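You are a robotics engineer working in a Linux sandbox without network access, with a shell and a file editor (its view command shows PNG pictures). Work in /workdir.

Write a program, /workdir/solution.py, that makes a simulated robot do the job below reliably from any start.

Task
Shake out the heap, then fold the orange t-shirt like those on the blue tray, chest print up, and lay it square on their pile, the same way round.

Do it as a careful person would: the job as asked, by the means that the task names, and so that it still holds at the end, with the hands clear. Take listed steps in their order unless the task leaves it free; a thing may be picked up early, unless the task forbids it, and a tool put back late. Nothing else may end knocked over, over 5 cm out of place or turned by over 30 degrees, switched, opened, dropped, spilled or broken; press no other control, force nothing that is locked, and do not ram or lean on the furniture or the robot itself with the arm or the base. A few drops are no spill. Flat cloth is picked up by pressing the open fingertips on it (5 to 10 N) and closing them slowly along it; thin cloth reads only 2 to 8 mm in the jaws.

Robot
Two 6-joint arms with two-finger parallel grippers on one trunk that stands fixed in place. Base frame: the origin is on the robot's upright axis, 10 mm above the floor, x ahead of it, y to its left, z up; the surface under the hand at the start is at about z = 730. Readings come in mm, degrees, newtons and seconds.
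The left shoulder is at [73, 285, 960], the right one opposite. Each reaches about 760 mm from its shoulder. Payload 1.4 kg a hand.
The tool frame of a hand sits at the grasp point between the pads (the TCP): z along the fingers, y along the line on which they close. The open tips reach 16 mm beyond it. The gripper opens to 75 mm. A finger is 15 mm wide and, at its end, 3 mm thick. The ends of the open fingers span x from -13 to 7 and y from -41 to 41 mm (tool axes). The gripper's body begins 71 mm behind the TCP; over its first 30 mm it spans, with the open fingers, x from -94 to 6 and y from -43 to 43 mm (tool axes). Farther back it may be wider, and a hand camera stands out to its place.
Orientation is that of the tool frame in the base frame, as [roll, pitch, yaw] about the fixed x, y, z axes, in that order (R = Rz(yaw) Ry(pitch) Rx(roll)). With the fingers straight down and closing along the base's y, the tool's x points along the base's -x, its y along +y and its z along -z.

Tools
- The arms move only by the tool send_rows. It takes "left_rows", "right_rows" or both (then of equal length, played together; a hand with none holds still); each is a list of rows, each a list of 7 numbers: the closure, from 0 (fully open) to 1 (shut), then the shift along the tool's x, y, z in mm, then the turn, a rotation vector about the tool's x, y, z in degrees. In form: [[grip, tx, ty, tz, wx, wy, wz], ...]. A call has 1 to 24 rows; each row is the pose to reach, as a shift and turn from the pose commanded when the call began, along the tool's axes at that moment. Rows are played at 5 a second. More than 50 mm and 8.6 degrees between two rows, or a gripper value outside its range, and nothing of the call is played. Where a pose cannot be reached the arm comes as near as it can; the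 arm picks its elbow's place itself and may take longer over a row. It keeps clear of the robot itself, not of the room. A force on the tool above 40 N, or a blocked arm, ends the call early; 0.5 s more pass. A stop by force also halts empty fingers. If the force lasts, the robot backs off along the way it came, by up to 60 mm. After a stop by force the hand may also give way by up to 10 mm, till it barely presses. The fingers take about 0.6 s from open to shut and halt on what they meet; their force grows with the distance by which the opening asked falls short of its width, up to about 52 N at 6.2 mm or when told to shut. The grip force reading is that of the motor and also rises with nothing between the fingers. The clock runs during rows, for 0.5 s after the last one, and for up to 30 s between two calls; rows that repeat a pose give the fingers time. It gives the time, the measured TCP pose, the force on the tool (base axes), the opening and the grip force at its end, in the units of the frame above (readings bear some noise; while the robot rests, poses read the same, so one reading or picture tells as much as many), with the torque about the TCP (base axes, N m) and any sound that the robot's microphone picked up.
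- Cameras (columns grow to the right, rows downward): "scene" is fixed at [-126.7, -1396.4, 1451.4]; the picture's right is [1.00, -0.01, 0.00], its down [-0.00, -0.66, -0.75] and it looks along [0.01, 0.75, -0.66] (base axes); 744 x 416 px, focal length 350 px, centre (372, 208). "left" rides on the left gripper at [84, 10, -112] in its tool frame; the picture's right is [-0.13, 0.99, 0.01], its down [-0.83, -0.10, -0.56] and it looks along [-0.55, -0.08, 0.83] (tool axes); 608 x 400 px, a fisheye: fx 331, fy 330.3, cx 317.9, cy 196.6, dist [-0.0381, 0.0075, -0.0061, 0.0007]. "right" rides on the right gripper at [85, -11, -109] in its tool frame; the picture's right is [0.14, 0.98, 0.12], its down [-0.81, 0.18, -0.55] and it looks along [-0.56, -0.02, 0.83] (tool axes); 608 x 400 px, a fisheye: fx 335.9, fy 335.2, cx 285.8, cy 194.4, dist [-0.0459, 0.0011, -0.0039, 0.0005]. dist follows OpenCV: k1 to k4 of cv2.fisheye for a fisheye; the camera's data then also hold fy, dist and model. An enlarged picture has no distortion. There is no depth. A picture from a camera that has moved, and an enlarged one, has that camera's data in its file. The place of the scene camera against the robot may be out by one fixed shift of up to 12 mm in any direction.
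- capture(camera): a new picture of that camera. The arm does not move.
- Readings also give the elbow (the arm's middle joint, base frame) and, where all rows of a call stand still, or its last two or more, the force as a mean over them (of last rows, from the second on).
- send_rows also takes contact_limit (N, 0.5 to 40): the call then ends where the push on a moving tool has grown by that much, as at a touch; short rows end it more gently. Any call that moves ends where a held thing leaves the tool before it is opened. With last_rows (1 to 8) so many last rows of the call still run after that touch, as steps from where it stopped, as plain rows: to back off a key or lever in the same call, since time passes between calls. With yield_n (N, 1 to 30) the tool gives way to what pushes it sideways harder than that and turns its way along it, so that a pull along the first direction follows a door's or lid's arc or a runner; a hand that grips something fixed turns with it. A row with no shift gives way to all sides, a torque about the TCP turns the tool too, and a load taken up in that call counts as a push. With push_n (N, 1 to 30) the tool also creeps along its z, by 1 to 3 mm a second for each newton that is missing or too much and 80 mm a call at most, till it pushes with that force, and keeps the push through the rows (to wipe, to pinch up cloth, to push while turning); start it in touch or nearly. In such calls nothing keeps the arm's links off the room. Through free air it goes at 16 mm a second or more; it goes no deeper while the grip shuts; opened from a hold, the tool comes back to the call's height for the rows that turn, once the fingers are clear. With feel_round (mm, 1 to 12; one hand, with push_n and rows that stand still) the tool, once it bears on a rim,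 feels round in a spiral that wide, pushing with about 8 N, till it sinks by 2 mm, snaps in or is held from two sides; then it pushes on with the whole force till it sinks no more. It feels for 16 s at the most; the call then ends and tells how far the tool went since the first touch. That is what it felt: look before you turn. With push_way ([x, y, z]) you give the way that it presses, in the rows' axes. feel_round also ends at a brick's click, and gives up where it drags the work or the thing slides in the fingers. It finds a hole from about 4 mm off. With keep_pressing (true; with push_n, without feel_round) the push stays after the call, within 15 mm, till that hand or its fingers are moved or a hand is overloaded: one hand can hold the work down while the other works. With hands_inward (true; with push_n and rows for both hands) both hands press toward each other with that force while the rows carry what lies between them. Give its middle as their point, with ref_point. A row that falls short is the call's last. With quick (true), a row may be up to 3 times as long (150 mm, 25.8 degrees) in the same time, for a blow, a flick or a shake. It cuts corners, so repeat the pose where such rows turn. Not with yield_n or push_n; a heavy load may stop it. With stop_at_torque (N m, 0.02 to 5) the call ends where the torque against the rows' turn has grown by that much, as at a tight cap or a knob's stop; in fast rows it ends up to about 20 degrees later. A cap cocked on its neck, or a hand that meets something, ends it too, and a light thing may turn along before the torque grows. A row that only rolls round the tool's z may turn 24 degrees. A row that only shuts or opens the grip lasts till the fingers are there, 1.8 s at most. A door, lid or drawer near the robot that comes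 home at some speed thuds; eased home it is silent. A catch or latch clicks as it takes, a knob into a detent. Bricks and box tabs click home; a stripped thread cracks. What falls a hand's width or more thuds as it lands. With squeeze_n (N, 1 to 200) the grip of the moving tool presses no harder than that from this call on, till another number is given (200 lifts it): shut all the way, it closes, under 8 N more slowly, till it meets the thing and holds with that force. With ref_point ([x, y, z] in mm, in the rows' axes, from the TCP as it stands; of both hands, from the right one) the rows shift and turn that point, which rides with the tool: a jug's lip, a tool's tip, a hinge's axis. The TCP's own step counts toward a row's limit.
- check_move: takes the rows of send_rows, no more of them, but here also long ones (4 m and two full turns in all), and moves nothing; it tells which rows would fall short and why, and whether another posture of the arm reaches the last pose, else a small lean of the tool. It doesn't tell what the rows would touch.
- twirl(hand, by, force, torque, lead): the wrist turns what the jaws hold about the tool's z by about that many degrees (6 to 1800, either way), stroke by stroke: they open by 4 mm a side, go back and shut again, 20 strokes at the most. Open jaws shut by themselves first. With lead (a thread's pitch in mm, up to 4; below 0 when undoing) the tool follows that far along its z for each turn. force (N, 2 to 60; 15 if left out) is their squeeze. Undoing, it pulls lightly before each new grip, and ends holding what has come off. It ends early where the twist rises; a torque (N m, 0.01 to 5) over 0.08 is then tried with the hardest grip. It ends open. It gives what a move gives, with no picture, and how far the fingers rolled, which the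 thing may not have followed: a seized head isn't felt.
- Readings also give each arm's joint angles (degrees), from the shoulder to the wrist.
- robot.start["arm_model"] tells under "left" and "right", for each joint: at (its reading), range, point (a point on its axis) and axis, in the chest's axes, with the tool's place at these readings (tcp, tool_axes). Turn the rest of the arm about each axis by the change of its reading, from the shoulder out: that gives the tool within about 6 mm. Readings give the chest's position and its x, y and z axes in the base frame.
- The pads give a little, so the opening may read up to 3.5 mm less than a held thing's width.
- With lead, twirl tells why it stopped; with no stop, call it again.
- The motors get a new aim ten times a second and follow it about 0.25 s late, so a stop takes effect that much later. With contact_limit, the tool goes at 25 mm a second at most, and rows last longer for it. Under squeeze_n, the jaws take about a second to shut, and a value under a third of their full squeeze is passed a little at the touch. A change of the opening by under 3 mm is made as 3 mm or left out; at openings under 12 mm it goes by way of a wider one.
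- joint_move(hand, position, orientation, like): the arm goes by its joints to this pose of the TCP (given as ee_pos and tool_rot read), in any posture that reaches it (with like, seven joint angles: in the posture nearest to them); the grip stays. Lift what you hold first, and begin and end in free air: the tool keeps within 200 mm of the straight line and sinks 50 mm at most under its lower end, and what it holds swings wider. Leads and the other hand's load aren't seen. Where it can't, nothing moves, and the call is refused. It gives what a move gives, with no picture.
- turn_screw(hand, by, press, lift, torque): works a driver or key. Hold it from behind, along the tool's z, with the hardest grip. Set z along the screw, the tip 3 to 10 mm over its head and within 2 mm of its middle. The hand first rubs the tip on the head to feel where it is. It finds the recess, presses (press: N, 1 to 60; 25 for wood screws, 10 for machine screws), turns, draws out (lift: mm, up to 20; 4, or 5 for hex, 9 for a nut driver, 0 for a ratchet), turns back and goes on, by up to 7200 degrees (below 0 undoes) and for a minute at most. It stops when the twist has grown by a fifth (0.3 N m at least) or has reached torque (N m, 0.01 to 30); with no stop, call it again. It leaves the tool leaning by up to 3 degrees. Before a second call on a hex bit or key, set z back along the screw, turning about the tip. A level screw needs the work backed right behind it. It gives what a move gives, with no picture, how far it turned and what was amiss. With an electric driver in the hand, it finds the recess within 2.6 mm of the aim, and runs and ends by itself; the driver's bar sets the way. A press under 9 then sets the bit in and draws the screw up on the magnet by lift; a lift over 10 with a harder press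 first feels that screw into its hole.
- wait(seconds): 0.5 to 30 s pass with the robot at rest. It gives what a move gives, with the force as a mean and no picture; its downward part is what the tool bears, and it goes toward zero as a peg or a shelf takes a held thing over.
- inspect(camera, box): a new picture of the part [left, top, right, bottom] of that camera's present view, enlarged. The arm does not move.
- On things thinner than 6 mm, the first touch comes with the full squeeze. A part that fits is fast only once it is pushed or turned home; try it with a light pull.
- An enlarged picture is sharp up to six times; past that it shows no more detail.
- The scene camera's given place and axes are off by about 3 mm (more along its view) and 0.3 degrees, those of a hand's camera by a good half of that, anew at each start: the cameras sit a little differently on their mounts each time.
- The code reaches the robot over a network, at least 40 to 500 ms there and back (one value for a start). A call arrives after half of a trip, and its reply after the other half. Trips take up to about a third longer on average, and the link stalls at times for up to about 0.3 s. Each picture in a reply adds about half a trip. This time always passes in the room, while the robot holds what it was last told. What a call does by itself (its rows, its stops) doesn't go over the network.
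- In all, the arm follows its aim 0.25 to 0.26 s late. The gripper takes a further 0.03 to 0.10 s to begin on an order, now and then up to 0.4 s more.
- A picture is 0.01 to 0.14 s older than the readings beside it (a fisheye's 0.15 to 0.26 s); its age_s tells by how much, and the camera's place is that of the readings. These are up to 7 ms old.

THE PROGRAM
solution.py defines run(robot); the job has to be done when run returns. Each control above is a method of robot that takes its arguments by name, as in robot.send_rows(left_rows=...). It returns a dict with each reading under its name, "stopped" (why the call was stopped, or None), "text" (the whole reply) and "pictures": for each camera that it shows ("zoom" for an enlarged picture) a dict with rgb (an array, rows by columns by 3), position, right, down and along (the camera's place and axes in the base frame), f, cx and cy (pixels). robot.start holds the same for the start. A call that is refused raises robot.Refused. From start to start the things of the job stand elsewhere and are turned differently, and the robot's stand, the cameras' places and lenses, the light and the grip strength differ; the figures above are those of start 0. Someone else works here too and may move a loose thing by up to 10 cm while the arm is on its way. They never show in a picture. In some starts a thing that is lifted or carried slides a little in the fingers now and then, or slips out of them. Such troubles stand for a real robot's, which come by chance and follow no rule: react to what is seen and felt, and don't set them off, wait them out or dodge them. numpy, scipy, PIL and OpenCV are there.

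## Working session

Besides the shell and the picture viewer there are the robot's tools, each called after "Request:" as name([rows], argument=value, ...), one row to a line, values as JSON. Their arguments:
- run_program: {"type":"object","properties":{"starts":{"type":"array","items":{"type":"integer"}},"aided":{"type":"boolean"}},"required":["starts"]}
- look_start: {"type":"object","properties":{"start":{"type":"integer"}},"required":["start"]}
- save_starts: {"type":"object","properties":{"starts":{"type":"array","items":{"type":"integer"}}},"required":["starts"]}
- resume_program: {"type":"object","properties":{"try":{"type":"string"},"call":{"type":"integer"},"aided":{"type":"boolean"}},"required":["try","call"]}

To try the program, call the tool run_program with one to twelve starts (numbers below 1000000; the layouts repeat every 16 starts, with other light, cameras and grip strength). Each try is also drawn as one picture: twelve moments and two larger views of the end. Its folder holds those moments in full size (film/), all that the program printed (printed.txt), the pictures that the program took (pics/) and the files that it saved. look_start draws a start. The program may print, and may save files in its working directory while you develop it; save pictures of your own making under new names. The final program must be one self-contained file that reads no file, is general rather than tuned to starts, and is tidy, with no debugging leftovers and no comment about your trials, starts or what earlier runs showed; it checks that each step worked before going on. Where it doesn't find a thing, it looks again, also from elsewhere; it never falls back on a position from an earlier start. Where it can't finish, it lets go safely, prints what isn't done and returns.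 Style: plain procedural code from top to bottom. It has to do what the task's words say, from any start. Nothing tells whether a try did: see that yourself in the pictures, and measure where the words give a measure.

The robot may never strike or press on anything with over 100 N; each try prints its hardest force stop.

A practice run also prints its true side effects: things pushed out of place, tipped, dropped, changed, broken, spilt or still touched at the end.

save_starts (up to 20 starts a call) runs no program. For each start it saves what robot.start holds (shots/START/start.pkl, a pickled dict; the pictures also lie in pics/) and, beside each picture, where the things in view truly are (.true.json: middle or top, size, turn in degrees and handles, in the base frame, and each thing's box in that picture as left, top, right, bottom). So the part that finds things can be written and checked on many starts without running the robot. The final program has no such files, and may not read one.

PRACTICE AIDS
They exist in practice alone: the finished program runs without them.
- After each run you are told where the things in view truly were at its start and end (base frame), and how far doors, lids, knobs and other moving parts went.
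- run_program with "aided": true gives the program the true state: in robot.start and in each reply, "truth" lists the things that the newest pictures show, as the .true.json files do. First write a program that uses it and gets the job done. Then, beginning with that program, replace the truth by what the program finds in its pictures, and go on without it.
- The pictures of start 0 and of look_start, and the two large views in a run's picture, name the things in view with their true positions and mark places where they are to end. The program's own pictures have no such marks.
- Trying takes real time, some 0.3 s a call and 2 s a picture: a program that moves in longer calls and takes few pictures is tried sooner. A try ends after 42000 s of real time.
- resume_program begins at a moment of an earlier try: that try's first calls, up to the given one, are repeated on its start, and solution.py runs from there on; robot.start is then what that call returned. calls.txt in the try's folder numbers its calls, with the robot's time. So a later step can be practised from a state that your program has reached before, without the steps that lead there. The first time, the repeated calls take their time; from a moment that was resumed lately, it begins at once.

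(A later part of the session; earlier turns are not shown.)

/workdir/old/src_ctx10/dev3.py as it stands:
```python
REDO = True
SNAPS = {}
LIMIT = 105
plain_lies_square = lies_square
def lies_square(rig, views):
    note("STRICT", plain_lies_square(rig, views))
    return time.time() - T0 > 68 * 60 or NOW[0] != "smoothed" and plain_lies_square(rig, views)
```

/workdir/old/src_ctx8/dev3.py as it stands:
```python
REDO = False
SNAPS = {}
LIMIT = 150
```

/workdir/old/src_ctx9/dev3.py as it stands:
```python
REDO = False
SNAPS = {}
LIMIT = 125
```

```bash
cd /workdir && wc -l src/*.py && cat b.sh && cat src/dev3.py && cat ed.py && ls runs | tail -15
```

```text
  287 src/a_arm.py
  239 src/b_see.py
  169 src/c_hand.py
  237 src/d_find.py
  119 src/dev.py
   69 src/dev2.py
    8 src/dev3.py
  136 src/e_unfold.py
  160 src/f_fold.py
  113 src/g_main.py
 1537 total
#!/bin/bash
cd /workdir; ./build.sh src/a_arm.py src/b_see.py src/c_hand.py src/d_find.py src/e_unfold.py src/f_fold.py src/dev.py src/g_main.py src/dev2.py src/dev3.py
REDO = True
SNAPS = {}
LIMIT = 200
plain_lies_square = lies_square
def lies_square(rig, views):
    strict = plain_lies_square(rig, views)
    note("STRICT", strict)
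    return strict and (time.time() - T0 > 105 * 60 or NOW[0] != "smoothed")
def sub(f,*pairs):
    f='/workdir/'+(f if '/' in f else f'src/{f}.py');s=open(f).read()
    for a,b in zip(pairs[::2],pairs[1::2]):
        assert s.count(a)>=1,(f,a)
        s=s.replace(a,b)
    open(f,'w').write(s)
def cut(f,a,b,new):
    f='/workdir/'+(f if '/' in f else f'src/{f}.py');s=open(f).read()
    i=s.index(a);j=s.index(b,i+1) if b else len(s)
    open(f,'w').write(s[:i]+new+s[j:])
030_start28
030_start29
030_start31
031_start24
031_start26
031_start27
031_start30
031_start32
031_start33
031_start35
031_start37
031_start38
031_start39
031_start45
031_start47
```

```bash
cd /workdir && cat src/g_main.py src/f_fold.py
```

```text
# ---------------------------------------------------------------- the job

MOST_STEPS, STEPS_FOR_A_NEW_START = 90, 22


def is_neat(shape, size):
    """Whether a folded shirt has this length and width, straight sides and full corners."""
    note("NEAT", shape["pose"], round(shape["length"]), round(shape["width"]), round(shape["fill"], 3), shape["sides"][:, ::4].round().ravel())
    bulges = np.abs(shape["sides"]) - shape["width"] / 2
    return (abs(shape["length"] - size[0]) < 0.05 * size[0] and abs(shape["width"] - size[1]) < 19
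            and -25 < bulges.min() and bulges.max() < 14 and shape["fill"] > 0.96)


def step_on_table(rig, views, sight, state):
    """Makes the next fold if the last step came out well, else shakes the shirt out. Returns the state that should follow."""
    wanted, width = rig["size"]
    if state == "folded":
        pose, shown = find_side(rig, sight)
        far, crooked = far_fold(sight, pose)
        note("FAR", pose, (shown * 100).round(), far, crooked, len(sight["print"]))
        if lies_flat(pose, shown) and len(sight["print"]) < 100 and np.abs(far - width / 2).max() < 18 and crooked < 14:
            rig["way"] = pose[2]
            fold_near_side(rig, sight, pose, width + 0.4 * (far.mean() - width / 2) - far)
            return "strip"
    if state == "strip":
        strip = measure(sight["shirt"], rig["way"])
        grips = near_side_grips(strip)
        if not is_neat(strip, (HALF_OUTLINE[HEM, 1] - 10, width - 5)):
            shake_with_both_hands(rig, grips, rig["way"], length(grips[0] - grips[1]), (1, 0), 700)
            return "spread"
        if grips[:, 0].max() > 400:
            pull_nearer(rig, strip)
            return "strip"
        fold_in_half(rig, strip, wanted)
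        return "packet"
    if state == "packet" and is_neat(measure(sight["shirt"], rig["way"]), (wanted - 5, width)):
        rig["pile"] = find_pile(rig, views)
        if pile_strain(rig, rig["tray"]) > 22 + 6 * rig["repeats"]:
            taken = table_coordinates(rig, sight["rim"])[:, 1].max() - rig["room"][2] + 20
            shift_tray(rig, lambda poses: pile_strain(rig, poses) + 3 * np.maximum(taken - free_length(rig, poses), 0))
            return "packet"
        rig["bare_height"] = pile_height(rig, views)
        lay_on_pile(rig, measure(sight["shirt"], rig["way"]))
        return "laid"
    if state == "bunch" and free_length(rig) < 695 - 15 * rig["repeats"]:
        shift_tray(rig, lambda poses: np.maximum(725 - free_length(rig, poses), 0))
        return "bunch"
    return shake_again(rig, sight, state)


def next_step(rig, state, steps_left):
    """Looks at how things lie and makes one step. Returns the state that should follow."""
    views = look(rig)
    if "pile" not in rig:
        rig["pile"] = find_pile(rig, views)
        rig["size"] = rig["pile"]["length"], rig["pile"]["width"] - 4
        note("PILE", rig["pile"]["pose"], rig["size"])
    sight = find_shirt(rig, views)
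    if sight is not None:
        return step_on_table(rig, views, sight, state)
    if rig["bare_height"] is None:
        raise Trouble("the loose shirt is not in sight")
    if state == "laid":
        smooth(rig)
        return "smoothed"
    if lies_square(rig, views):
        if pile_height(rig, views) < rig["bare_height"] + 10:
            raise Trouble("the shirt is neither on the table nor on the pile")
        return "done" if state == "smoothed" else "laid"
    if steps_left < STEPS_FOR_A_NEW_START:
        return "askew"
    shake_with_one_hand(rig, placed(pile_pose(rig), [60, rig["size"][0] - 90])[0], PILE_HEIGHT + 8, opening=30, force=4)
    return "bunch"


def job(rig, state="heap"):
    """Goes from step to step till the shirt lies on the pile; returns the last state."""
    for steps_left in range(MOST_STEPS, 0, -1):
        try:
            before, state = state, next_step(rig, state, steps_left)
            rig.update(misses=0, repeats=rig["repeats"] + 1 if state == before else 0)
        except Trouble as trouble:
            print("Trying again:", trouble)
            rig["misses"] += 1
            lifted = any(holds(rig, hand) and fingertips(rig, hand)[2] > rig["table_z"] + 40 for hand in HANDS)
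            if (lifted or rig["misses"] > 1) and state not in ("laid", "smoothed"):
                state = "heap"
            let_go_safely(rig)
        if state in ("done", "askew") or rig["misses"] > 6:
            break
    return state


def run(robot):
    rig = {"robot": robot, "reply": robot.start, "misses": 0, "repeats": 0, "shakes": 0, "tray_home": None, "bare_height": None}
    rig["aim"] = {hand: np.r_[read_joints(rig, hand), 1 - robot.start[hand + "_grip_width"] / 75] for hand in HANDS}
    try:
        hold_still(rig)
        survey(rig)
    except Trouble as trouble:
        print(f"Not done: the shirt is untouched, because {trouble}.")
        return
    state = job(rig)
    if not put_tray_back(rig):
        print("Not done: the tray is not back in its place.")
    if state == "done":
        print("The shirt is folded and lies on the pile.")
    elif state in ("laid", "smoothed", "askew"):
        print("Not done: the shirt is on the pile, but not smooth and square on it.")
    else:
        print("Not done: the shirt is not folded and laid on the pile.")


# ---------------------------------------------------------------- folding

# Friction of cloth on the table, and how far a shirt that is drawn along by its hem drifts toward the robot.
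FRICTION, DRIFT = 0.5, 9.0
# The y where both hands reach the collar, and the tray's radius of gyration.
COLLAR_Y, TRAY_GYRATION = -340.0, 200.0
# The way to the pile: shares of the turn and of the height, then distance beyond the place of release and share of the shirt's length.
LIFT = np.array([[0, 0, 0.02, 0.08, 0.19, 0.34, 0.52, 0.7, 0.85, 0.95], [0, 0.12, 0.34, 0.58, 0.8, 0.95, 1, 1, 1, 1]])
TRAIL = ((125, 1.17), (155, 1.17), (196, 1.17), (250, 1.18), (285, 1.18), (270, 1.03), (225, 0.76), (158, 0.53), (86, 0.33), (26, 0.17), (0, 0.05))
# Turn, tilt and side of the left and the right hand at four stations of that way.
FLIP = np.array([[0, 42, -12, -6, 3, -12], [0, 35, 15, 0, -8, 15], [0, 35, 65, 10, -8, 70], [5, 35, 40, 35, 20, 55]])


def carry(rig, path, ridges, leans=0.0, strokes=0, sweeps=(0.0, 0.0), stiffness=0.0, **how):
    """Pinches the cloth with both hands at the path's first row and lets go so many strokes before its last."""
    plan = plan_carry(rig, HANDS, path, ridges, leans, sweeps=sweeps, stiffness=stiffness)
    pinch(rig, plan, **how)
    set_down(rig, plan, strokes=strokes)


def stroked(path, way, distance):
    """The path with two more rows, on which the opened fingers stroke the pinched edge flat."""
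    return np.vstack([path, [path[-1] + at_height(share * distance * direction(way), rise) for share, rise in ((0.5, 0), (1, 4))]])


def fold_near_side(rig, sight, pose, line):
    """Turns the near sleeve and hem corner over onto the shirt's back, about a line so far from its middle at the shoulder and the hem."""
    candidates = np.array([spot_on_shirt(sight, pose, SLEEVE_GRIP - shift * np.array([0.8, 0.6])) for shift in range(0, 90, 8)])
    sleeve = candidates[np.argmax(np.minimum(table_coordinates(rig, candidates)[:, 0], 24) + np.minimum(candidates[:, 0], TRUNK[0] + 50))]
    grips = unplaced(pose, np.array([spot_on_shirt(sight, pose, HEM_GRIP), sleeve]))
    lines = np.interp(grips[:, 1], FAR_GRIPS[:, 1], line + [5, 0])
    radii = grips[:, 0] - lines
    path = [at_height(placed(pose, grips), rig["table_z"] + 3)]
    for out, rise in ((0.93, 0.2), (0.75, 0.5), (0.45, 0.8), (0.1, 0.97), (-0.2, 0.92), (-0.5, 0.72), (-0.75, 0.45), (-0.92, 0.2), (-1, 0)):
        xy = placed(pose, np.c_[lines + out * radii + 8 * (1 - out), grips[:, 1] + [5, 0]])
        path.append(at_height(xy, rig["table_z"] + np.array([16, 22]) + rise * (radii - 15)))
    path = stroked(np.array(path), pose[2] - 90, 40)
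    carry(rig, path, pose[2], np.linspace(0, 30, len(path))[:, None, None] * direction(pose[2] - 90), 2, opening=44)


def near_side_grips(strip):
    """Spots at the hem and at the shoulder on the near side of the lengthwise folded shirt."""
    return placed(strip["pose"], np.c_[strip["sides"][1, [-3, 2]] - 18, [strip["length"] - 40, 85]])


def pull_nearer(rig, strip):
    """Draws the lengthwise folded shirt by its near side to the table's near right corner."""
    spots = at_height(near_side_grips(strip), rig["table_z"] + 4)
    hem = on_table(rig, 365 - rig["room"][0], min(35, left_end(rig) - 45), 14)
    shoulder = hem - (length(spots[0] - spots[1]) + 4) * at_height(direction(82), 0)
    shoulder[0] += max(25 - table_coordinates(rig, shoulder)[0], 0)
    path = route(spots, (spots + up(12), 20), (np.array([hem, shoulder]), 55))
    carry(rig, path, heading(path[:, :1] - path[:, 1:]), stiffness=0.1, opening=46)


def fold_in_half(rig, strip, wanted):
    """Lifts the hem, draws the shirt along till its collar is within both hands' reach, and lays the hem on the shoulders."""
    pose, free = strip["pose"], strip["length"] - 30
    spots = at_height(placed(pose, np.c_[strip["sides"][::-1, -1] + [-24, 24], [free, free]]), rig["table_z"] + 4)
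    ahead = at_height(direction(pose[2]), 0)
    goal = COLLAR_Y - spots[:, 1].mean()
    lying = free + FRICTION * 280 - np.sqrt((FRICTION * 280) ** 2 + 280 ** 2 + 2 * FRICTION * 280 * free)
    top = goal - (2 * wanted - 15 - free) + lying + FRICTION * lying * np.arccosh(1 + 280 / (FRICTION * lying))
    radius = (free - 90) / 2
    way = list(route((0, 0, 0), (np.array([0, 0, 25]), 30), (np.array([0.3 * top, 0, 150]), 65), (np.array([top, 0, 280]), 50)))
    way += [(top, 0, 280), ((top + goal + radius) / 2, DRIFT / 2, 280)]
    way += [(goal + radius * (1 - out), DRIFT, 24 + rise * (radius - 24))
            for out, rise in ((0, 0.95), (0.2, 0.88), (0.45, 0.7), (0.68, 0.48), (0.86, 0.26), (0.97, 0.08), (1, 0))]
    path = stroked(spots + (np.array(way) @ turn(2, pose[2]).T)[:, None], pose[2] + 180, 45)
    carry(rig, path, pose[2] + 90, -np.linspace(7, 30, len(path))[:, None, None] * ahead[:2], 2, 25 * ahead, 0.1, opening=60)


def push_tray(rig, cost):
    """Pushes the tray by its left or right rim, with the shut left hand, to the pose of least cost."""
    pushes = []
    for side, ahead, slant in itertools.product((1, -1), range(-160, 161, 10), range(-16, 17, 4)):
        contact, way = np.array([side * (rig["room"][10] / 2 + 4), ahead]), slant - 90 * side
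        yaws = rig["tray"][2] + np.degrees(contact[::-1] @ direction(way - 90) / TRAY_GYRATION ** 2) * np.arange(0, 180, 6)
        steps = 6 * direction(yaws + way)
        poses = np.c_[rig["tray"][:2] + np.cumsum(steps, 0) - steps[0], yaws, np.ones(len(yaws))]
        path = np.vstack([placed(poses[:1], contact + [side * 24, 0]), placed(poses, contact)])
        fine = (np.abs(length(path - FOOT["left"][:2]) - 430) < 188) & (table_coordinates(rig, path)[..., 1] < rig["room"][3] - 8)
        costs = np.where(np.cumprod(fine)[1:], cost(poses) + 0.1 * abs(slant), np.inf)
        last = np.argmin(costs)
        pushes.append((costs[last], path[:last + 2], np.r_[yaws[0], yaws[:last + 1]] - 90 * side, poses[2 * last // 3]))
    _, path, ways, on_its_way = min(pushes, key=lambda push: push[0])
    plan = plan_carry(rig, ["left"], at_height(path, rig["table_z"] + 2), ways[:, None] + 90, 15 * direction(ways)[:, None])
    approach(rig, plan, 1)
    follow(rig, plan, [1, 2, 3, 4, 4], forces=up([0, 0, 0, -1, -1]))
    rig["tray"], rows = on_its_way, [*range(5, len(path) + 4), -5, -5, -5]
    follow(rig, plan, rows, forces=at_height(7 * direction(np.r_[ways[1:], [ways[-1]] * 3]) * np.minimum(np.arange(len(rows)) / 3, 1)[:, None], -1)[:, None])
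    follow(rig, plan, slice(-5, None), shifts=at_height(-12 * direction(ways[-1]), 0))


def tray_shift(poses, home):
    """How far the tray is from a pose, in mm; a degree counts as two."""
    return length((poses - home) * [1, 1, 2, 0])


def pile_strain(rig, poses):
    """By how much the pile is too far for the right hand (mm) and too much turned for the left wrist (two for a degree)."""
    pose = pile_pose(rig)
    spots = placed(poses, unplaced(rig["tray"], placed(pose, [[105, 35], [-80, rig["size"][0] - 15]])))
    twist = wrap(heading(spots[..., 1, :] - FOOT["left"][:2]) + 180 - pose[2] - poses[..., 2] + rig["tray"][2])
    return np.maximum(reach(rig, "right", spots[..., 0, :]) - 698, 0) + 2 * np.maximum(twist - 20, 0)


def shift_tray(rig, lack):
    """Pushes the tray just so far as is needed, and remembers where it stood."""
    if rig["tray_home"] is None:
        rig["tray_home"] = rig["tray"]
    push_tray(rig, lambda poses: lack(poses) + 0.1 * tray_shift(poses, rig["tray_home"]))


def put_tray_back(rig):
    """Pushes the tray back to where it stood; tells whether it is there."""
    for tries_left in range(5, -1, -1):
        if rig["tray_home"] is None:
            return True
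        try:
            look(rig)
            if tray_shift(rig["tray"], rig["tray_home"]) < 42 - 6 * tries_left:
                rig["tray_home"] = None
            elif tries_left:
                push_tray(rig, lambda poses: tray_shift(poses, rig["tray_home"]))
        except Trouble as trouble:
            print(trouble)
            let_go_safely(rig)
    return rig["tray_home"] is None


def lay_on_pile(rig, packet):
    """Hangs the folded shirt by its fold, turns its front away from the robot, swings it out and lays it on the pile, collar first."""
    pile, across, hang = rig["pile"], (packet["width"] / 2 - 60) * np.array([1, -1]), packet["length"] + 5
    spots = at_height(placed(packet["pose"], np.c_[across, [packet["length"] - 30] * 2]), rig["table_z"] + 5)
    end = (pile["length"] + packet["length"]) / 2 - 11
    trail = [at_height(placed(pile["pose"], np.c_[-across - [16, 2], [end - ahead] * 2]), rig["table_z"] + PILE_HEIGHT + rise * hang) for ahead, rise in TRAIL]
    path = swing(spots, at_height(trail[0], spots[0, 2]), LIFT[0]) + up(LIFT[1] * (trail[0] - spots)[0, 2])
    path = stroked(np.vstack([path, trail]), pile["pose"][2] + np.array([-12, 12]), 45)
    turns, tilts, sides = np.array([np.interp(range(len(path)), [0, 6, 14, 20], column) for column in FLIP.T]).reshape(2, 3, -1).transpose(1, 2, 0)
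    ridges = np.unwrap(heading(path[:, 1] - path[:, 0]), period=360)[:, None] + turns
    leans = tilts[..., None] * direction(ridges) + sides[..., None] * direction(ridges + 90)
    plan = plan_carry(rig, HANDS, path, ridges, leans, sweeps=25 * direction(ridges[0] + 90), stiffness=0.2, either_way=False)
    pinch(rig, plan, opening=58, force=9)
    set_down(rig, plan, strokes=2)


def smooth(rig):
    """Strokes the shirt on the pile from its middle to both sides, at several places along it."""
    stroke = np.array([[78, 45, 0, 0], [78, 12, 0, 0], [78, -2, 0, 2], [90, -2, 1, 2.5], [104, -2, 2, 2.5], [115, -2, 2, 2], [119, 12, 0, 0], [115, 45, 0, 0]])
    pose, stations = pile_pose(rig), np.linspace([62, 100], rig["pile"]["length"] - 35, 4)
    out, height, pull, press = np.tile(stroke, (len(stations), 1)).T
    spots = np.stack([np.outer(out, [-1, 1]), np.repeat(stations, len(stroke), 0)], -1)
    outward = direction(pose[2] + np.array([-90, 90]))
    path = at_height(placed(pose, spots), rig["table_z"] + PILE_HEIGHT + height[:, None])
    plan = plan_carry(rig, HANDS, path, heading(path - FEET), -25 * outward, grip_firmness=0.06)
    approach(rig, plan, 1)
    follow(rig, plan, slice(1, None), forces=np.pad(at_height(pull[:, None, None] * outward, -press[:, None]), [(3, 4), (0, 0), (0, 0)]))
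```

```bash
cd /workdir && cat src/c_hand.py src/e_unfold.py
```

```text
# ---------------------------------------------------------------- looking at the table

OVERVIEW = np.array([[15, 25, 42, 86, -30, -95], [0, 25, 42, 86, 42, 95], [-15, 25, 42, 86, 10, 95], [-15, -5, 70, 86, 0, 95]], float)
PARKED = np.array([-15.0, -15, 70, 86, 0, 60])
OVER_THE_TRAY = np.array([20.0, 15, 42, 84, -18, -112])


def from_above(rig, views, height):
    """The views joined at this height over the table, and where they all show orange cloth."""
    points = at_height(MAP_POINTS, rig["table_z"] + height)
    rgb, best = np.zeros(MAP_SHAPE + (3,), np.uint8), np.zeros(MAP_SHAPE)
    bare = np.zeros(MAP_SHAPE, bool)
    for view in views:
        cam = true_camera(view, rig["errors"][view["hand"]])
        pixels = project(cam, points)
        free = sample(view["free"], pixels, cv2.INTER_NEAREST) > 0
        picture = sample(cam["rgb"], pixels)
        worth = free * (cam["position"][2] - points[..., 2]) / length(points - cam["position"])
        rgb[worth > best] = picture[worth > best]
        best = np.maximum(best, worth)
        bare |= free & ~grow((orangeness(cv2.blur(picture, (2, 2))) > 0.2) | ~free, 8)
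    return rgb, ndimage.binary_fill_holes(orangeness(rgb) > 0.2) & ndimage.binary_fill_holes(~bare & (best > 0))


def look(rig):
    """Raises both hands, takes their pictures of the table (from other places after a miss), and finds the tray in them."""
    right = OVERVIEW + rig["misses"] % 3 * np.array([-4, -5, 6, 0, 0, 0])
    left, views = right * MIRROR, []
    left[2] = OVER_THE_TRAY + [heading(rig["tray"][:2] - FOOT["left"][:2]), 0, 0, 0, 0, 0]
    for postures in zip(left, right):
        travel(rig, {hand: np.r_[q, 1] for hand, q in zip(HANDS, postures)}, rest=1)
        views += [take_view(rig, hand) for hand in HANDS]
    if any(holds(rig, hand) for hand in HANDS):
        raise Trouble("cloth is caught in a hand")
    locate_tray(rig, views)
    return views


# ---------------------------------------------------------------- handling cloth

def route(*legs):
    """Rows along a start and further corner points, each of these with its longest step in mm."""
    rows = [np.asarray(legs[0], float)]
    for goal, step in legs[1:]:
        rows += list(np.linspace(rows[-1], goal, int(length(goal - rows[-1]).max() / step) + 2)[1:])
    return np.array(rows)


def up(heights):
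    return np.asarray(heights, float)[..., None, None] * [0, 0, 1.0]


def on_table(rig, depth, along, height=0.0):
    """Points so far from the table's near edge, along it to the left, and above the cloth on it."""
    points = np.stack(np.broadcast_arrays(rig["room"][0] + np.asarray(depth), along, rig["table_z"] + 3 + np.asarray(height)), -1)
    return points @ turn(2, rig["table_yaw"]).T


def table_coordinates(rig, points):
    return points[..., :2] @ turn(2, rig["table_yaw"])[:2, :2] - [rig["room"][0], 0]


def way_up(rig, hands, spots):
    """Four rows that lead up from spots near the table, the last ones toward the middle of the arm's reach."""
    if spots[:, 2].min() > rig["table_z"] + 170:
        return np.array([spots] * 4)
    outward = spots[:, :2] - [FOOT[hand][:2] for hand in hands]
    inward = at_height(unit(outward) * np.clip((450 - length(outward)) / 200, -1, 1)[:, None], 0)
    return spots + up([20, 55, 110, 170]) + np.array([0, 0, 10, 30])[:, None, None] * inward


def plan_carry(rig, hands, path, ridges, leans=0.0, held=None, grip_firmness=0.3, sweeps=(0.0, 0.0), stiffness=0.0, either_way=True):
    """Attitudes along a path [row, hand, xyz] from the pinch to the release, with the ways there and away.
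    The ridges of cloth should run toward the given headings, and the fingers lean by leans (degrees toward x and y).
    The hands come down beside their spots by sweeps."""
    ends = np.pad(np.arange(len(path)), 4, mode="edge")
    ridges, leans = np.broadcast_to(ridges, path.shape[:2])[ends], np.broadcast_to(leans, path.shape[:2] + (2,))[ends]
    path = np.vstack([way_up(rig, hands, path[0] + at_height(sweeps, 0))[::-1], path, way_up(rig, hands, path[-1])])
    weights = np.ones(path.shape) * [0.06, 0.04, 0.03 + 0.3 * stiffness]
    weights[3:5] = [grip_firmness, 0.08, 3.0] if held is None else 1.0
    outward = heading(path[4] - [FOOT[hand] for hand in hands]) if held is None else held[:, 0]
    offsets = wrap(ridges[0] - outward, 180 if either_way else 360)
    choices = [[a] if held is not None or abs(a) < 50 or not either_way else [a, a - 180 * np.sign(a)] for a in offsets]
    plans = []
    for choice in itertools.product(*choices):
        yaws = ridges - ridges[0] + outward + choice
        wish = np.stack([yaws, (leans * direction(yaws)).sum(-1), (leans * direction(yaws + 90)).sum(-1)], -1)
        if held is not None:
            wish[:5] = held
        plans.append(plan_attitudes(rig, hands, path, wish, weights, stiffness))
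    angles = min(plans, key=lambda plan: plan[1])[0]
    room = margins(rig, hands, path, angles).min(-1)
    if room.min() < -28 or (held is None and room[4] < -8):
        raise Trouble("the hands cannot go the way that is needed")
    return {"hands": hands, "path": path, "angles": angles}


def follow(rig, plan, rows, closures=1.0, shifts=0.0, forces=0.0):
    """Plays these rows of a plan."""
    path, axes = plan["path"][rows] + shifts, attitude(*np.moveaxis(plan["angles"][rows], -1, 0))
    closures, forces = np.broadcast_to(closures, len(path)), np.broadcast_to(forces, path.shape)
    play(rig, {hand: [np.r_[motor_joints(rig, hand, path[k, i], axes[k, i], forces[k, i]), closures[k]] for k in range(len(path))]
               for i, hand in enumerate(plan["hands"])})


def travel(rig, goals, rest=0):
    """Takes both arms to their goals through free air, by way of the parked postures where they would meet."""
    parked = {"left": np.r_[PARKED * MIRROR, 1], "right": np.r_[PARKED, 1]}
    goals = {**parked, **goals}
    ways = [[goals], [{**goals, "left": parked["left"]}, goals], [{**goals, "right": parked["right"]}, goals],
            [{**rig["aim"], "left": parked["left"]}, parked, goals], [{**rig["aim"], "right": parked["right"]}, parked, goals]]
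    gaps = [min(arm_gap(*(np.linspace(a[hand], b[hand], 22)[1:-1] for hand in HANDS)) for a, b in zip([rig["aim"]] + way, way)) for way in ways]
    for stop in ways[np.argmax(np.minimum(gaps, 20))]:
        go(rig, stop, rest)


def approach(rig, plan, closure):
    travel(rig, {hand: np.r_[motor_joints(rig, hand, plan["path"][0, i], attitude(*plan["angles"][0, i])), closure]
                 for i, hand in enumerate(plan["hands"])})


def holds(rig, hand):
    return rig["aim"][hand][6] == 1 and rig["reply"][hand + "_grip_width"] > 0.8


def pinch(rig, plan, opening=50.0, force=7.0, rows=4):
    """Presses the open fingertips on the cloth and closes them along it.
    Where a hand comes down beside its spot, one finger pins the cloth and the other sweeps all its layers up against it."""
    closure = 1 - opening / 75
    approach(rig, plan, closure)
    pushes = force * np.r_[np.zeros(5), 0.3, 0.65, 1, np.linspace(1.2, 0.85, rows), 0.85]
    closures = np.r_[np.full(7, closure), np.linspace(closure, 0.8, rows + 1), 1]
    shares = np.r_[np.ones(4), np.linspace(1, 0, rows + 1), 0][:, None, None]
    closing = {key: np.vstack([plan[key][1:4], plan[key][4] + shares * (plan[key][3] - plan[key][4]) * used])
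               for key, used in (("path", [1, 1, 0]), ("angles", 1))}
    closing["path"][3] += up(7)
    follow(rig, {**plan, **closing}, slice(None), closures, forces=up(-pushes))
    if not all(holds(rig, hand) for hand in plan["hands"]):
        raise Trouble("the fingers caught nothing")


def set_down(rig, plan, first=5, opening=36.0, strokes=0):
    """Follows the rest of a plan, lets go so many strokes before its end and lifts the hands clear."""
    last = len(plan["path"]) - 5 - strokes
    rows = [*range(first, last + 1), last]
    follow(rig, plan, rows + [last, *range(last, len(plan["path"]))], [1] * len(rows) + [1 - opening / 75] * (6 + strokes))


def let_go_safely(rig):
    """Opens the hands; cloth that is in the air is first lowered onto the free part of the table."""
    for tries_left in (2, 1, 0):
        try:
            heights = {hand: fingertips(rig, hand)[2] - rig["table_z"] for hand in HANDS}
            bearer = [hand for hand in HANDS if holds(rig, hand) and heights[hand] > 40 and tries_left][-1:]
            go(rig, {hand: np.r_[rig["aim"][hand][:6], 1 if hand in bearer else 0.55] for hand in HANDS}, rest=1)
            apart = 20 * (arm_gap(rig["aim"]["left"], rig["aim"]["right"]) < 80)
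            go(rig, {hand: rig["aim"][hand] + [side * apart, -20 * (heights[hand] < 250), 0, 0, 0, 0, 0] for hand, side in zip(HANDS, (1, -1))})
            if bearer:
                along = -40 if bearer == ["left"] else -300
                path = route(on_table(rig, 150, [along], 640), (on_table(rig, 280, [0.3 * along - 110], 90), 70))
                plan = plan_carry(rig, bearer, path, heading(path - FOOT[bearer[0]]), grip_firmness=0.06)
                approach(rig, plan, 1)
                set_down(rig, plan, 4)
            hold_still(rig)
            return
        except Trouble as trouble:
            print("While letting go:", trouble)


# ---------------------------------------------------------------- shaking out

# The hands' way with the hanging shirt: share of the distance from the table's near edge, and height.
SHAKE = ((1, 580), (1, 480), (1, 600), (0.9, 480), (0.7, 590), (0.45, 575), (0.2, 560), (0.05, 545), (0, 520))
BRING = ((1, 580), (0.85, 580), (0.55, 575), (0.25, 560), (0.05, 545), (0, 520))
LAY = ((0, 480), (0, 425), (0, 360), (0, 290), (0.03, 220), (0.12, 160), (0.26, 110), (0.42, 70), (0.58, 45), (0.74, 30), (0.88, 28),
       (0.97, 28), (1, 26))


def free_length(rig, poses=None):
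    """The length of the table to the right of the tray."""
    return table_coordinates(rig, tray_corners(rig, poses))[..., 1].min(-1) - rig["room"][2]


def left_end(rig):
    """How far to the left the shirt may lie."""
    return min(rig["room"][2] + free_length(rig) - 25, 200)


def shake_with_one_hand(rig, spot, height=3.0, **how):
    """Lifts the shirt clear of the table by one spot, shakes it and lays it down lengthwise."""
    spot = at_height(spot, rig["table_z"] + height)[None]
    high, low = np.array([[[360.0, -450, 1570]], [[360.0, -450, 1445]]])
    first, last = np.array([[75.0, -550]]), np.array([[360.0, min(left_end(rig), 120) - 20]])
    while reach(rig, "right", on_table(rig, *last[0])) > 695:
        last -= [8, 3]
    above, touching, down = (on_table(rig, *(first + share * (last - first)).T, height) for share, height in ((0, 725), (0.2, 590), (1, 25)))
    path = route(spot, (spot + up(60), 70), (at_height(0.6 * spot + 0.4 * high, spot[:, 2] + 330), 130), (low - up(100), 130), (high, 80),
                 (low, 130), (high, 130), (low, 130), (high, 130), (above, 65), (touching, 70), (down, 110))
    ridges = heading(path - FOOT["right"]) - np.interp(path[..., 2], [1000, 1500], [0, 80])
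    plan = plan_carry(rig, ["right"], path, ridges, grip_firmness=0.06)
    pinch(rig, plan, **how)
    set_down(rig, plan)


def abreast(rig, depth, height, span, shift):
    """Places for the left and the right hand, side by side over the free part of the table."""
    return on_table(rig, depth, (rig["room"][2] + left_end(rig)) / 2 + shift + np.array([span, -span]) / 2, height)


def swing(start, goal, shares):
    """Rows for two hands that turn the line between them rather than shorten it."""
    shares = np.asarray(shares)[:, None]
    a, b = start[0] - start[1], goal[0] - goal[1]
    spans = length(a[:2]) + shares * (length(b[:2]) - length(a[:2]))
    lines = np.c_[direction(heading(a) + shares[:, 0] * wrap(heading(b) - heading(a))) * spans, a[2] + shares * (b[2] - a[2])]
    middles = start.mean(0) + shares * (goal.mean(0) - start.mean(0))
    return np.stack([middles + lines / 2, middles - lines / 2], 1)


def lift_and_stretch(rig, spots, ridges, expected, raised, shift):
    """Lifts the shirt by two spots and parts the hands till it is taut; returns their attitudes and the distance that keeps it so."""
    spots = at_height(spots, rig["table_z"] + 3)
    span = min(length(spots[0] - spots[1]), 720)
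    path = swing(spots, abreast(rig, 100, 0, span, shift), [0, 0, 0.1, 0.25, 0.45, 0.65, 0.85, 1])
    path = path + np.array([0, 0.1, 0.27, 0.45, 0.63, 0.8, 0.92, 1])[:, None, None] * at_height(np.zeros((2, 2)), 580 + raised)
    lines = np.unwrap(heading(path[:, 0] - path[:, 1]), period=360)[[*range(8), 7], None]
    span = np.clip(expected + 65, span + 65, span + 140)
    path = np.vstack([path, [abreast(rig, 100, 580 + raised, span, shift)]])
    twists = np.clip(wrap(ridges - lines[0], 180), -70, 20) * np.linspace(1, 0, len(path))[:, None]
    plan = plan_carry(rig, HANDS, path, lines + twists, grip_firmness=0.1, either_way=False)
    pinch(rig, plan)
    while True:
        follow(rig, plan, slice(5, -4))
        reached = length((fingertips(rig, "left") - fingertips(rig, "right"))[:2])
        if span - reached > 28 or span > 830:
            return plan["angles"][-5], reached - 0.3 * (span - reached)
        span += 90
        path = np.array([abreast(rig, 100, 580 + raised, span - less, shift) for less in (90, 0)])
        plan = plan_carry(rig, HANDS, path, lines[-1], held=plan["angles"][-5])


def shake_with_both_hands(rig, spots, ridges, expected=700.0, hem=(0, 0), farthest=655.0, depth=510.0, way=SHAKE):
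    """Shakes the shirt out by two spots, lowers it past the table's near edge and draws it up over that, away from the robot.
    A hand at the hem is held a little higher, so that the collar hangs flat."""
    order = np.argsort(-spots[:, 1])
    spots, ridges, hem = spots[order], np.broadcast_to(ridges, 2)[order], np.array(hem)[order]
    raised, shift = 45.0 * hem, 25.0 * (hem[0] - hem[1])
    held, span = lift_and_stretch(rig, spots, ridges, expected, raised, shift)
    near, far = np.maximum(200 - abreast(rig, 0, 0, span, shift)[:, 0], -40), np.full(2, depth)
    for _ in range(60):
        near += 2 * (length((abreast(rig, near, 0, span, shift) - FEET)[:, :2]) < 215)
        far -= 4 * np.array([reach(rig, hand, spot) > farthest for hand, spot in zip(HANDS, abreast(rig, far, 0, span, shift))])
    far = np.minimum(far, far.min() + 50)
    path = [abreast(rig, near + share * (100 - near), height + raised, span, shift) for share, height in way]
    path += [abreast(rig, near + share * (far - near), height + raised * (1 - share), span, shift) for share, height in LAY]
    set_down(rig, plan_carry(rig, HANDS, np.array(path), rig["table_yaw"] + 90, held=held), 4)


def lies_flat(pose, shown):
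    """Whether the shirt lies along the table with its collar to the right, and its near side shows from the collar to the hem."""
    parts = [shown[NECK:SLEEVE].mean() > 0.5, shown[SLEEVE:CHEST_SIDE].mean() > 0.25, shown[CHEST_SIDE:HEM].mean() > 0.6, shown[HEM] > 0.4]
    return pose[3] > 0 and abs(wrap(pose[2] - 90)) < 25 and all(parts)


def shake_again(rig, sight, state):
    """Makes the shake that suits how the shirt lies, and tells how it should lie then:
    in a long "bunch", "spread" from two hands, or on its front with the far side "folded" in."""
    rig["shakes"] = rig["shakes"] + 1 if state in ("spread", "folded") else 0
    ends = np.array([end_spot(rig, sight, hand, rig["table_yaw"] + way) for hand, way in zip(HANDS, (63, -117))])
    spot = ends[1] if state in ("bunch", "packet") else sharpest_tip(rig, sight)
    if state == "bunch" and length(ends[0, :2] - ends[1, :2]) > 570 - 30 * rig["repeats"]:
        shake_with_both_hands(rig, ends, ends[:, 2])
        return "spread"
    if rig["shakes"]:
        pose, shown = find_side(rig, sight)
        note("FIT", round(shown @ EVIDENCE, 1), pose, (shown * 100).round(), len(sight["print"]), shows_print(sight, pose))
        if lies_flat(pose, shown) and shows_print(sight, pose) and rig["shakes"] < 10:
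            places = FAR_GRIPS + [rig["size"][1] / 2, 0]
            spots = np.array([spot_on_shirt(sight, pose, place) for place in places])
            shake_with_both_hands(rig, spots, pose[2], length(places[1] - places[0]), (0, 1), 720, 478.0, BRING)
            return "folded"
        corner = tip_spot(sight, -length(MAP_POINTS - placed(pose, HALF_OUTLINE[HEM] + [70, 110])[0]))[:2]
        hem, hem_from_right = (spot_near(rig, sight, hand, corner) for hand in HANDS)
        shoulder = spot_near(rig, sight, "right", spot_on_shirt(sight, pose, SHOULDER_GRIP))
        wide_open = lies_flat(pose, shown) or sight["shirt"].sum() * MAP_MM ** 2 > 240000
        likely = shown @ EVIDENCE > (2.8 if pose[2] < 76 else 5.4)
        promising = pose[3] > 0 and rig["shakes"] < (10 if wide_open else 4 if likely else 0)
        if promising and length(hem - corner) < 70 and hem[1] > shoulder[1] + 100 and length(hem - shoulder) > 400:
            shake_with_both_hands(rig, np.array([shoulder, hem]), heading(hem - shoulder), length(HEM_GRIP - SHOULDER_GRIP), (0, 1), 695)
            return "spread"
        if length(hem_from_right - corner) < 70:
            spot = hem_from_right
    shake_with_one_hand(rig, spot)
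    return "bunch"


def far_fold(sight, pose):
    """How far the folded far side lies from the shirt's middle, at the shoulder and at the hem, and how crooked it is."""
    across, down = unplaced(pose, MAP_POINTS[sight["shirt"]]).T
    stations = np.arange(70, 650, 20)
    edge = -ndimage.minimum(across, np.digitize(down, stations), range(1, len(stations)))
    line = np.polyfit(stations[1:] - 10, edge, 1)
    return np.polyval(line, [60, 665]), np.abs(edge - np.polyval(line, stations[1:] - 10)).max()
```

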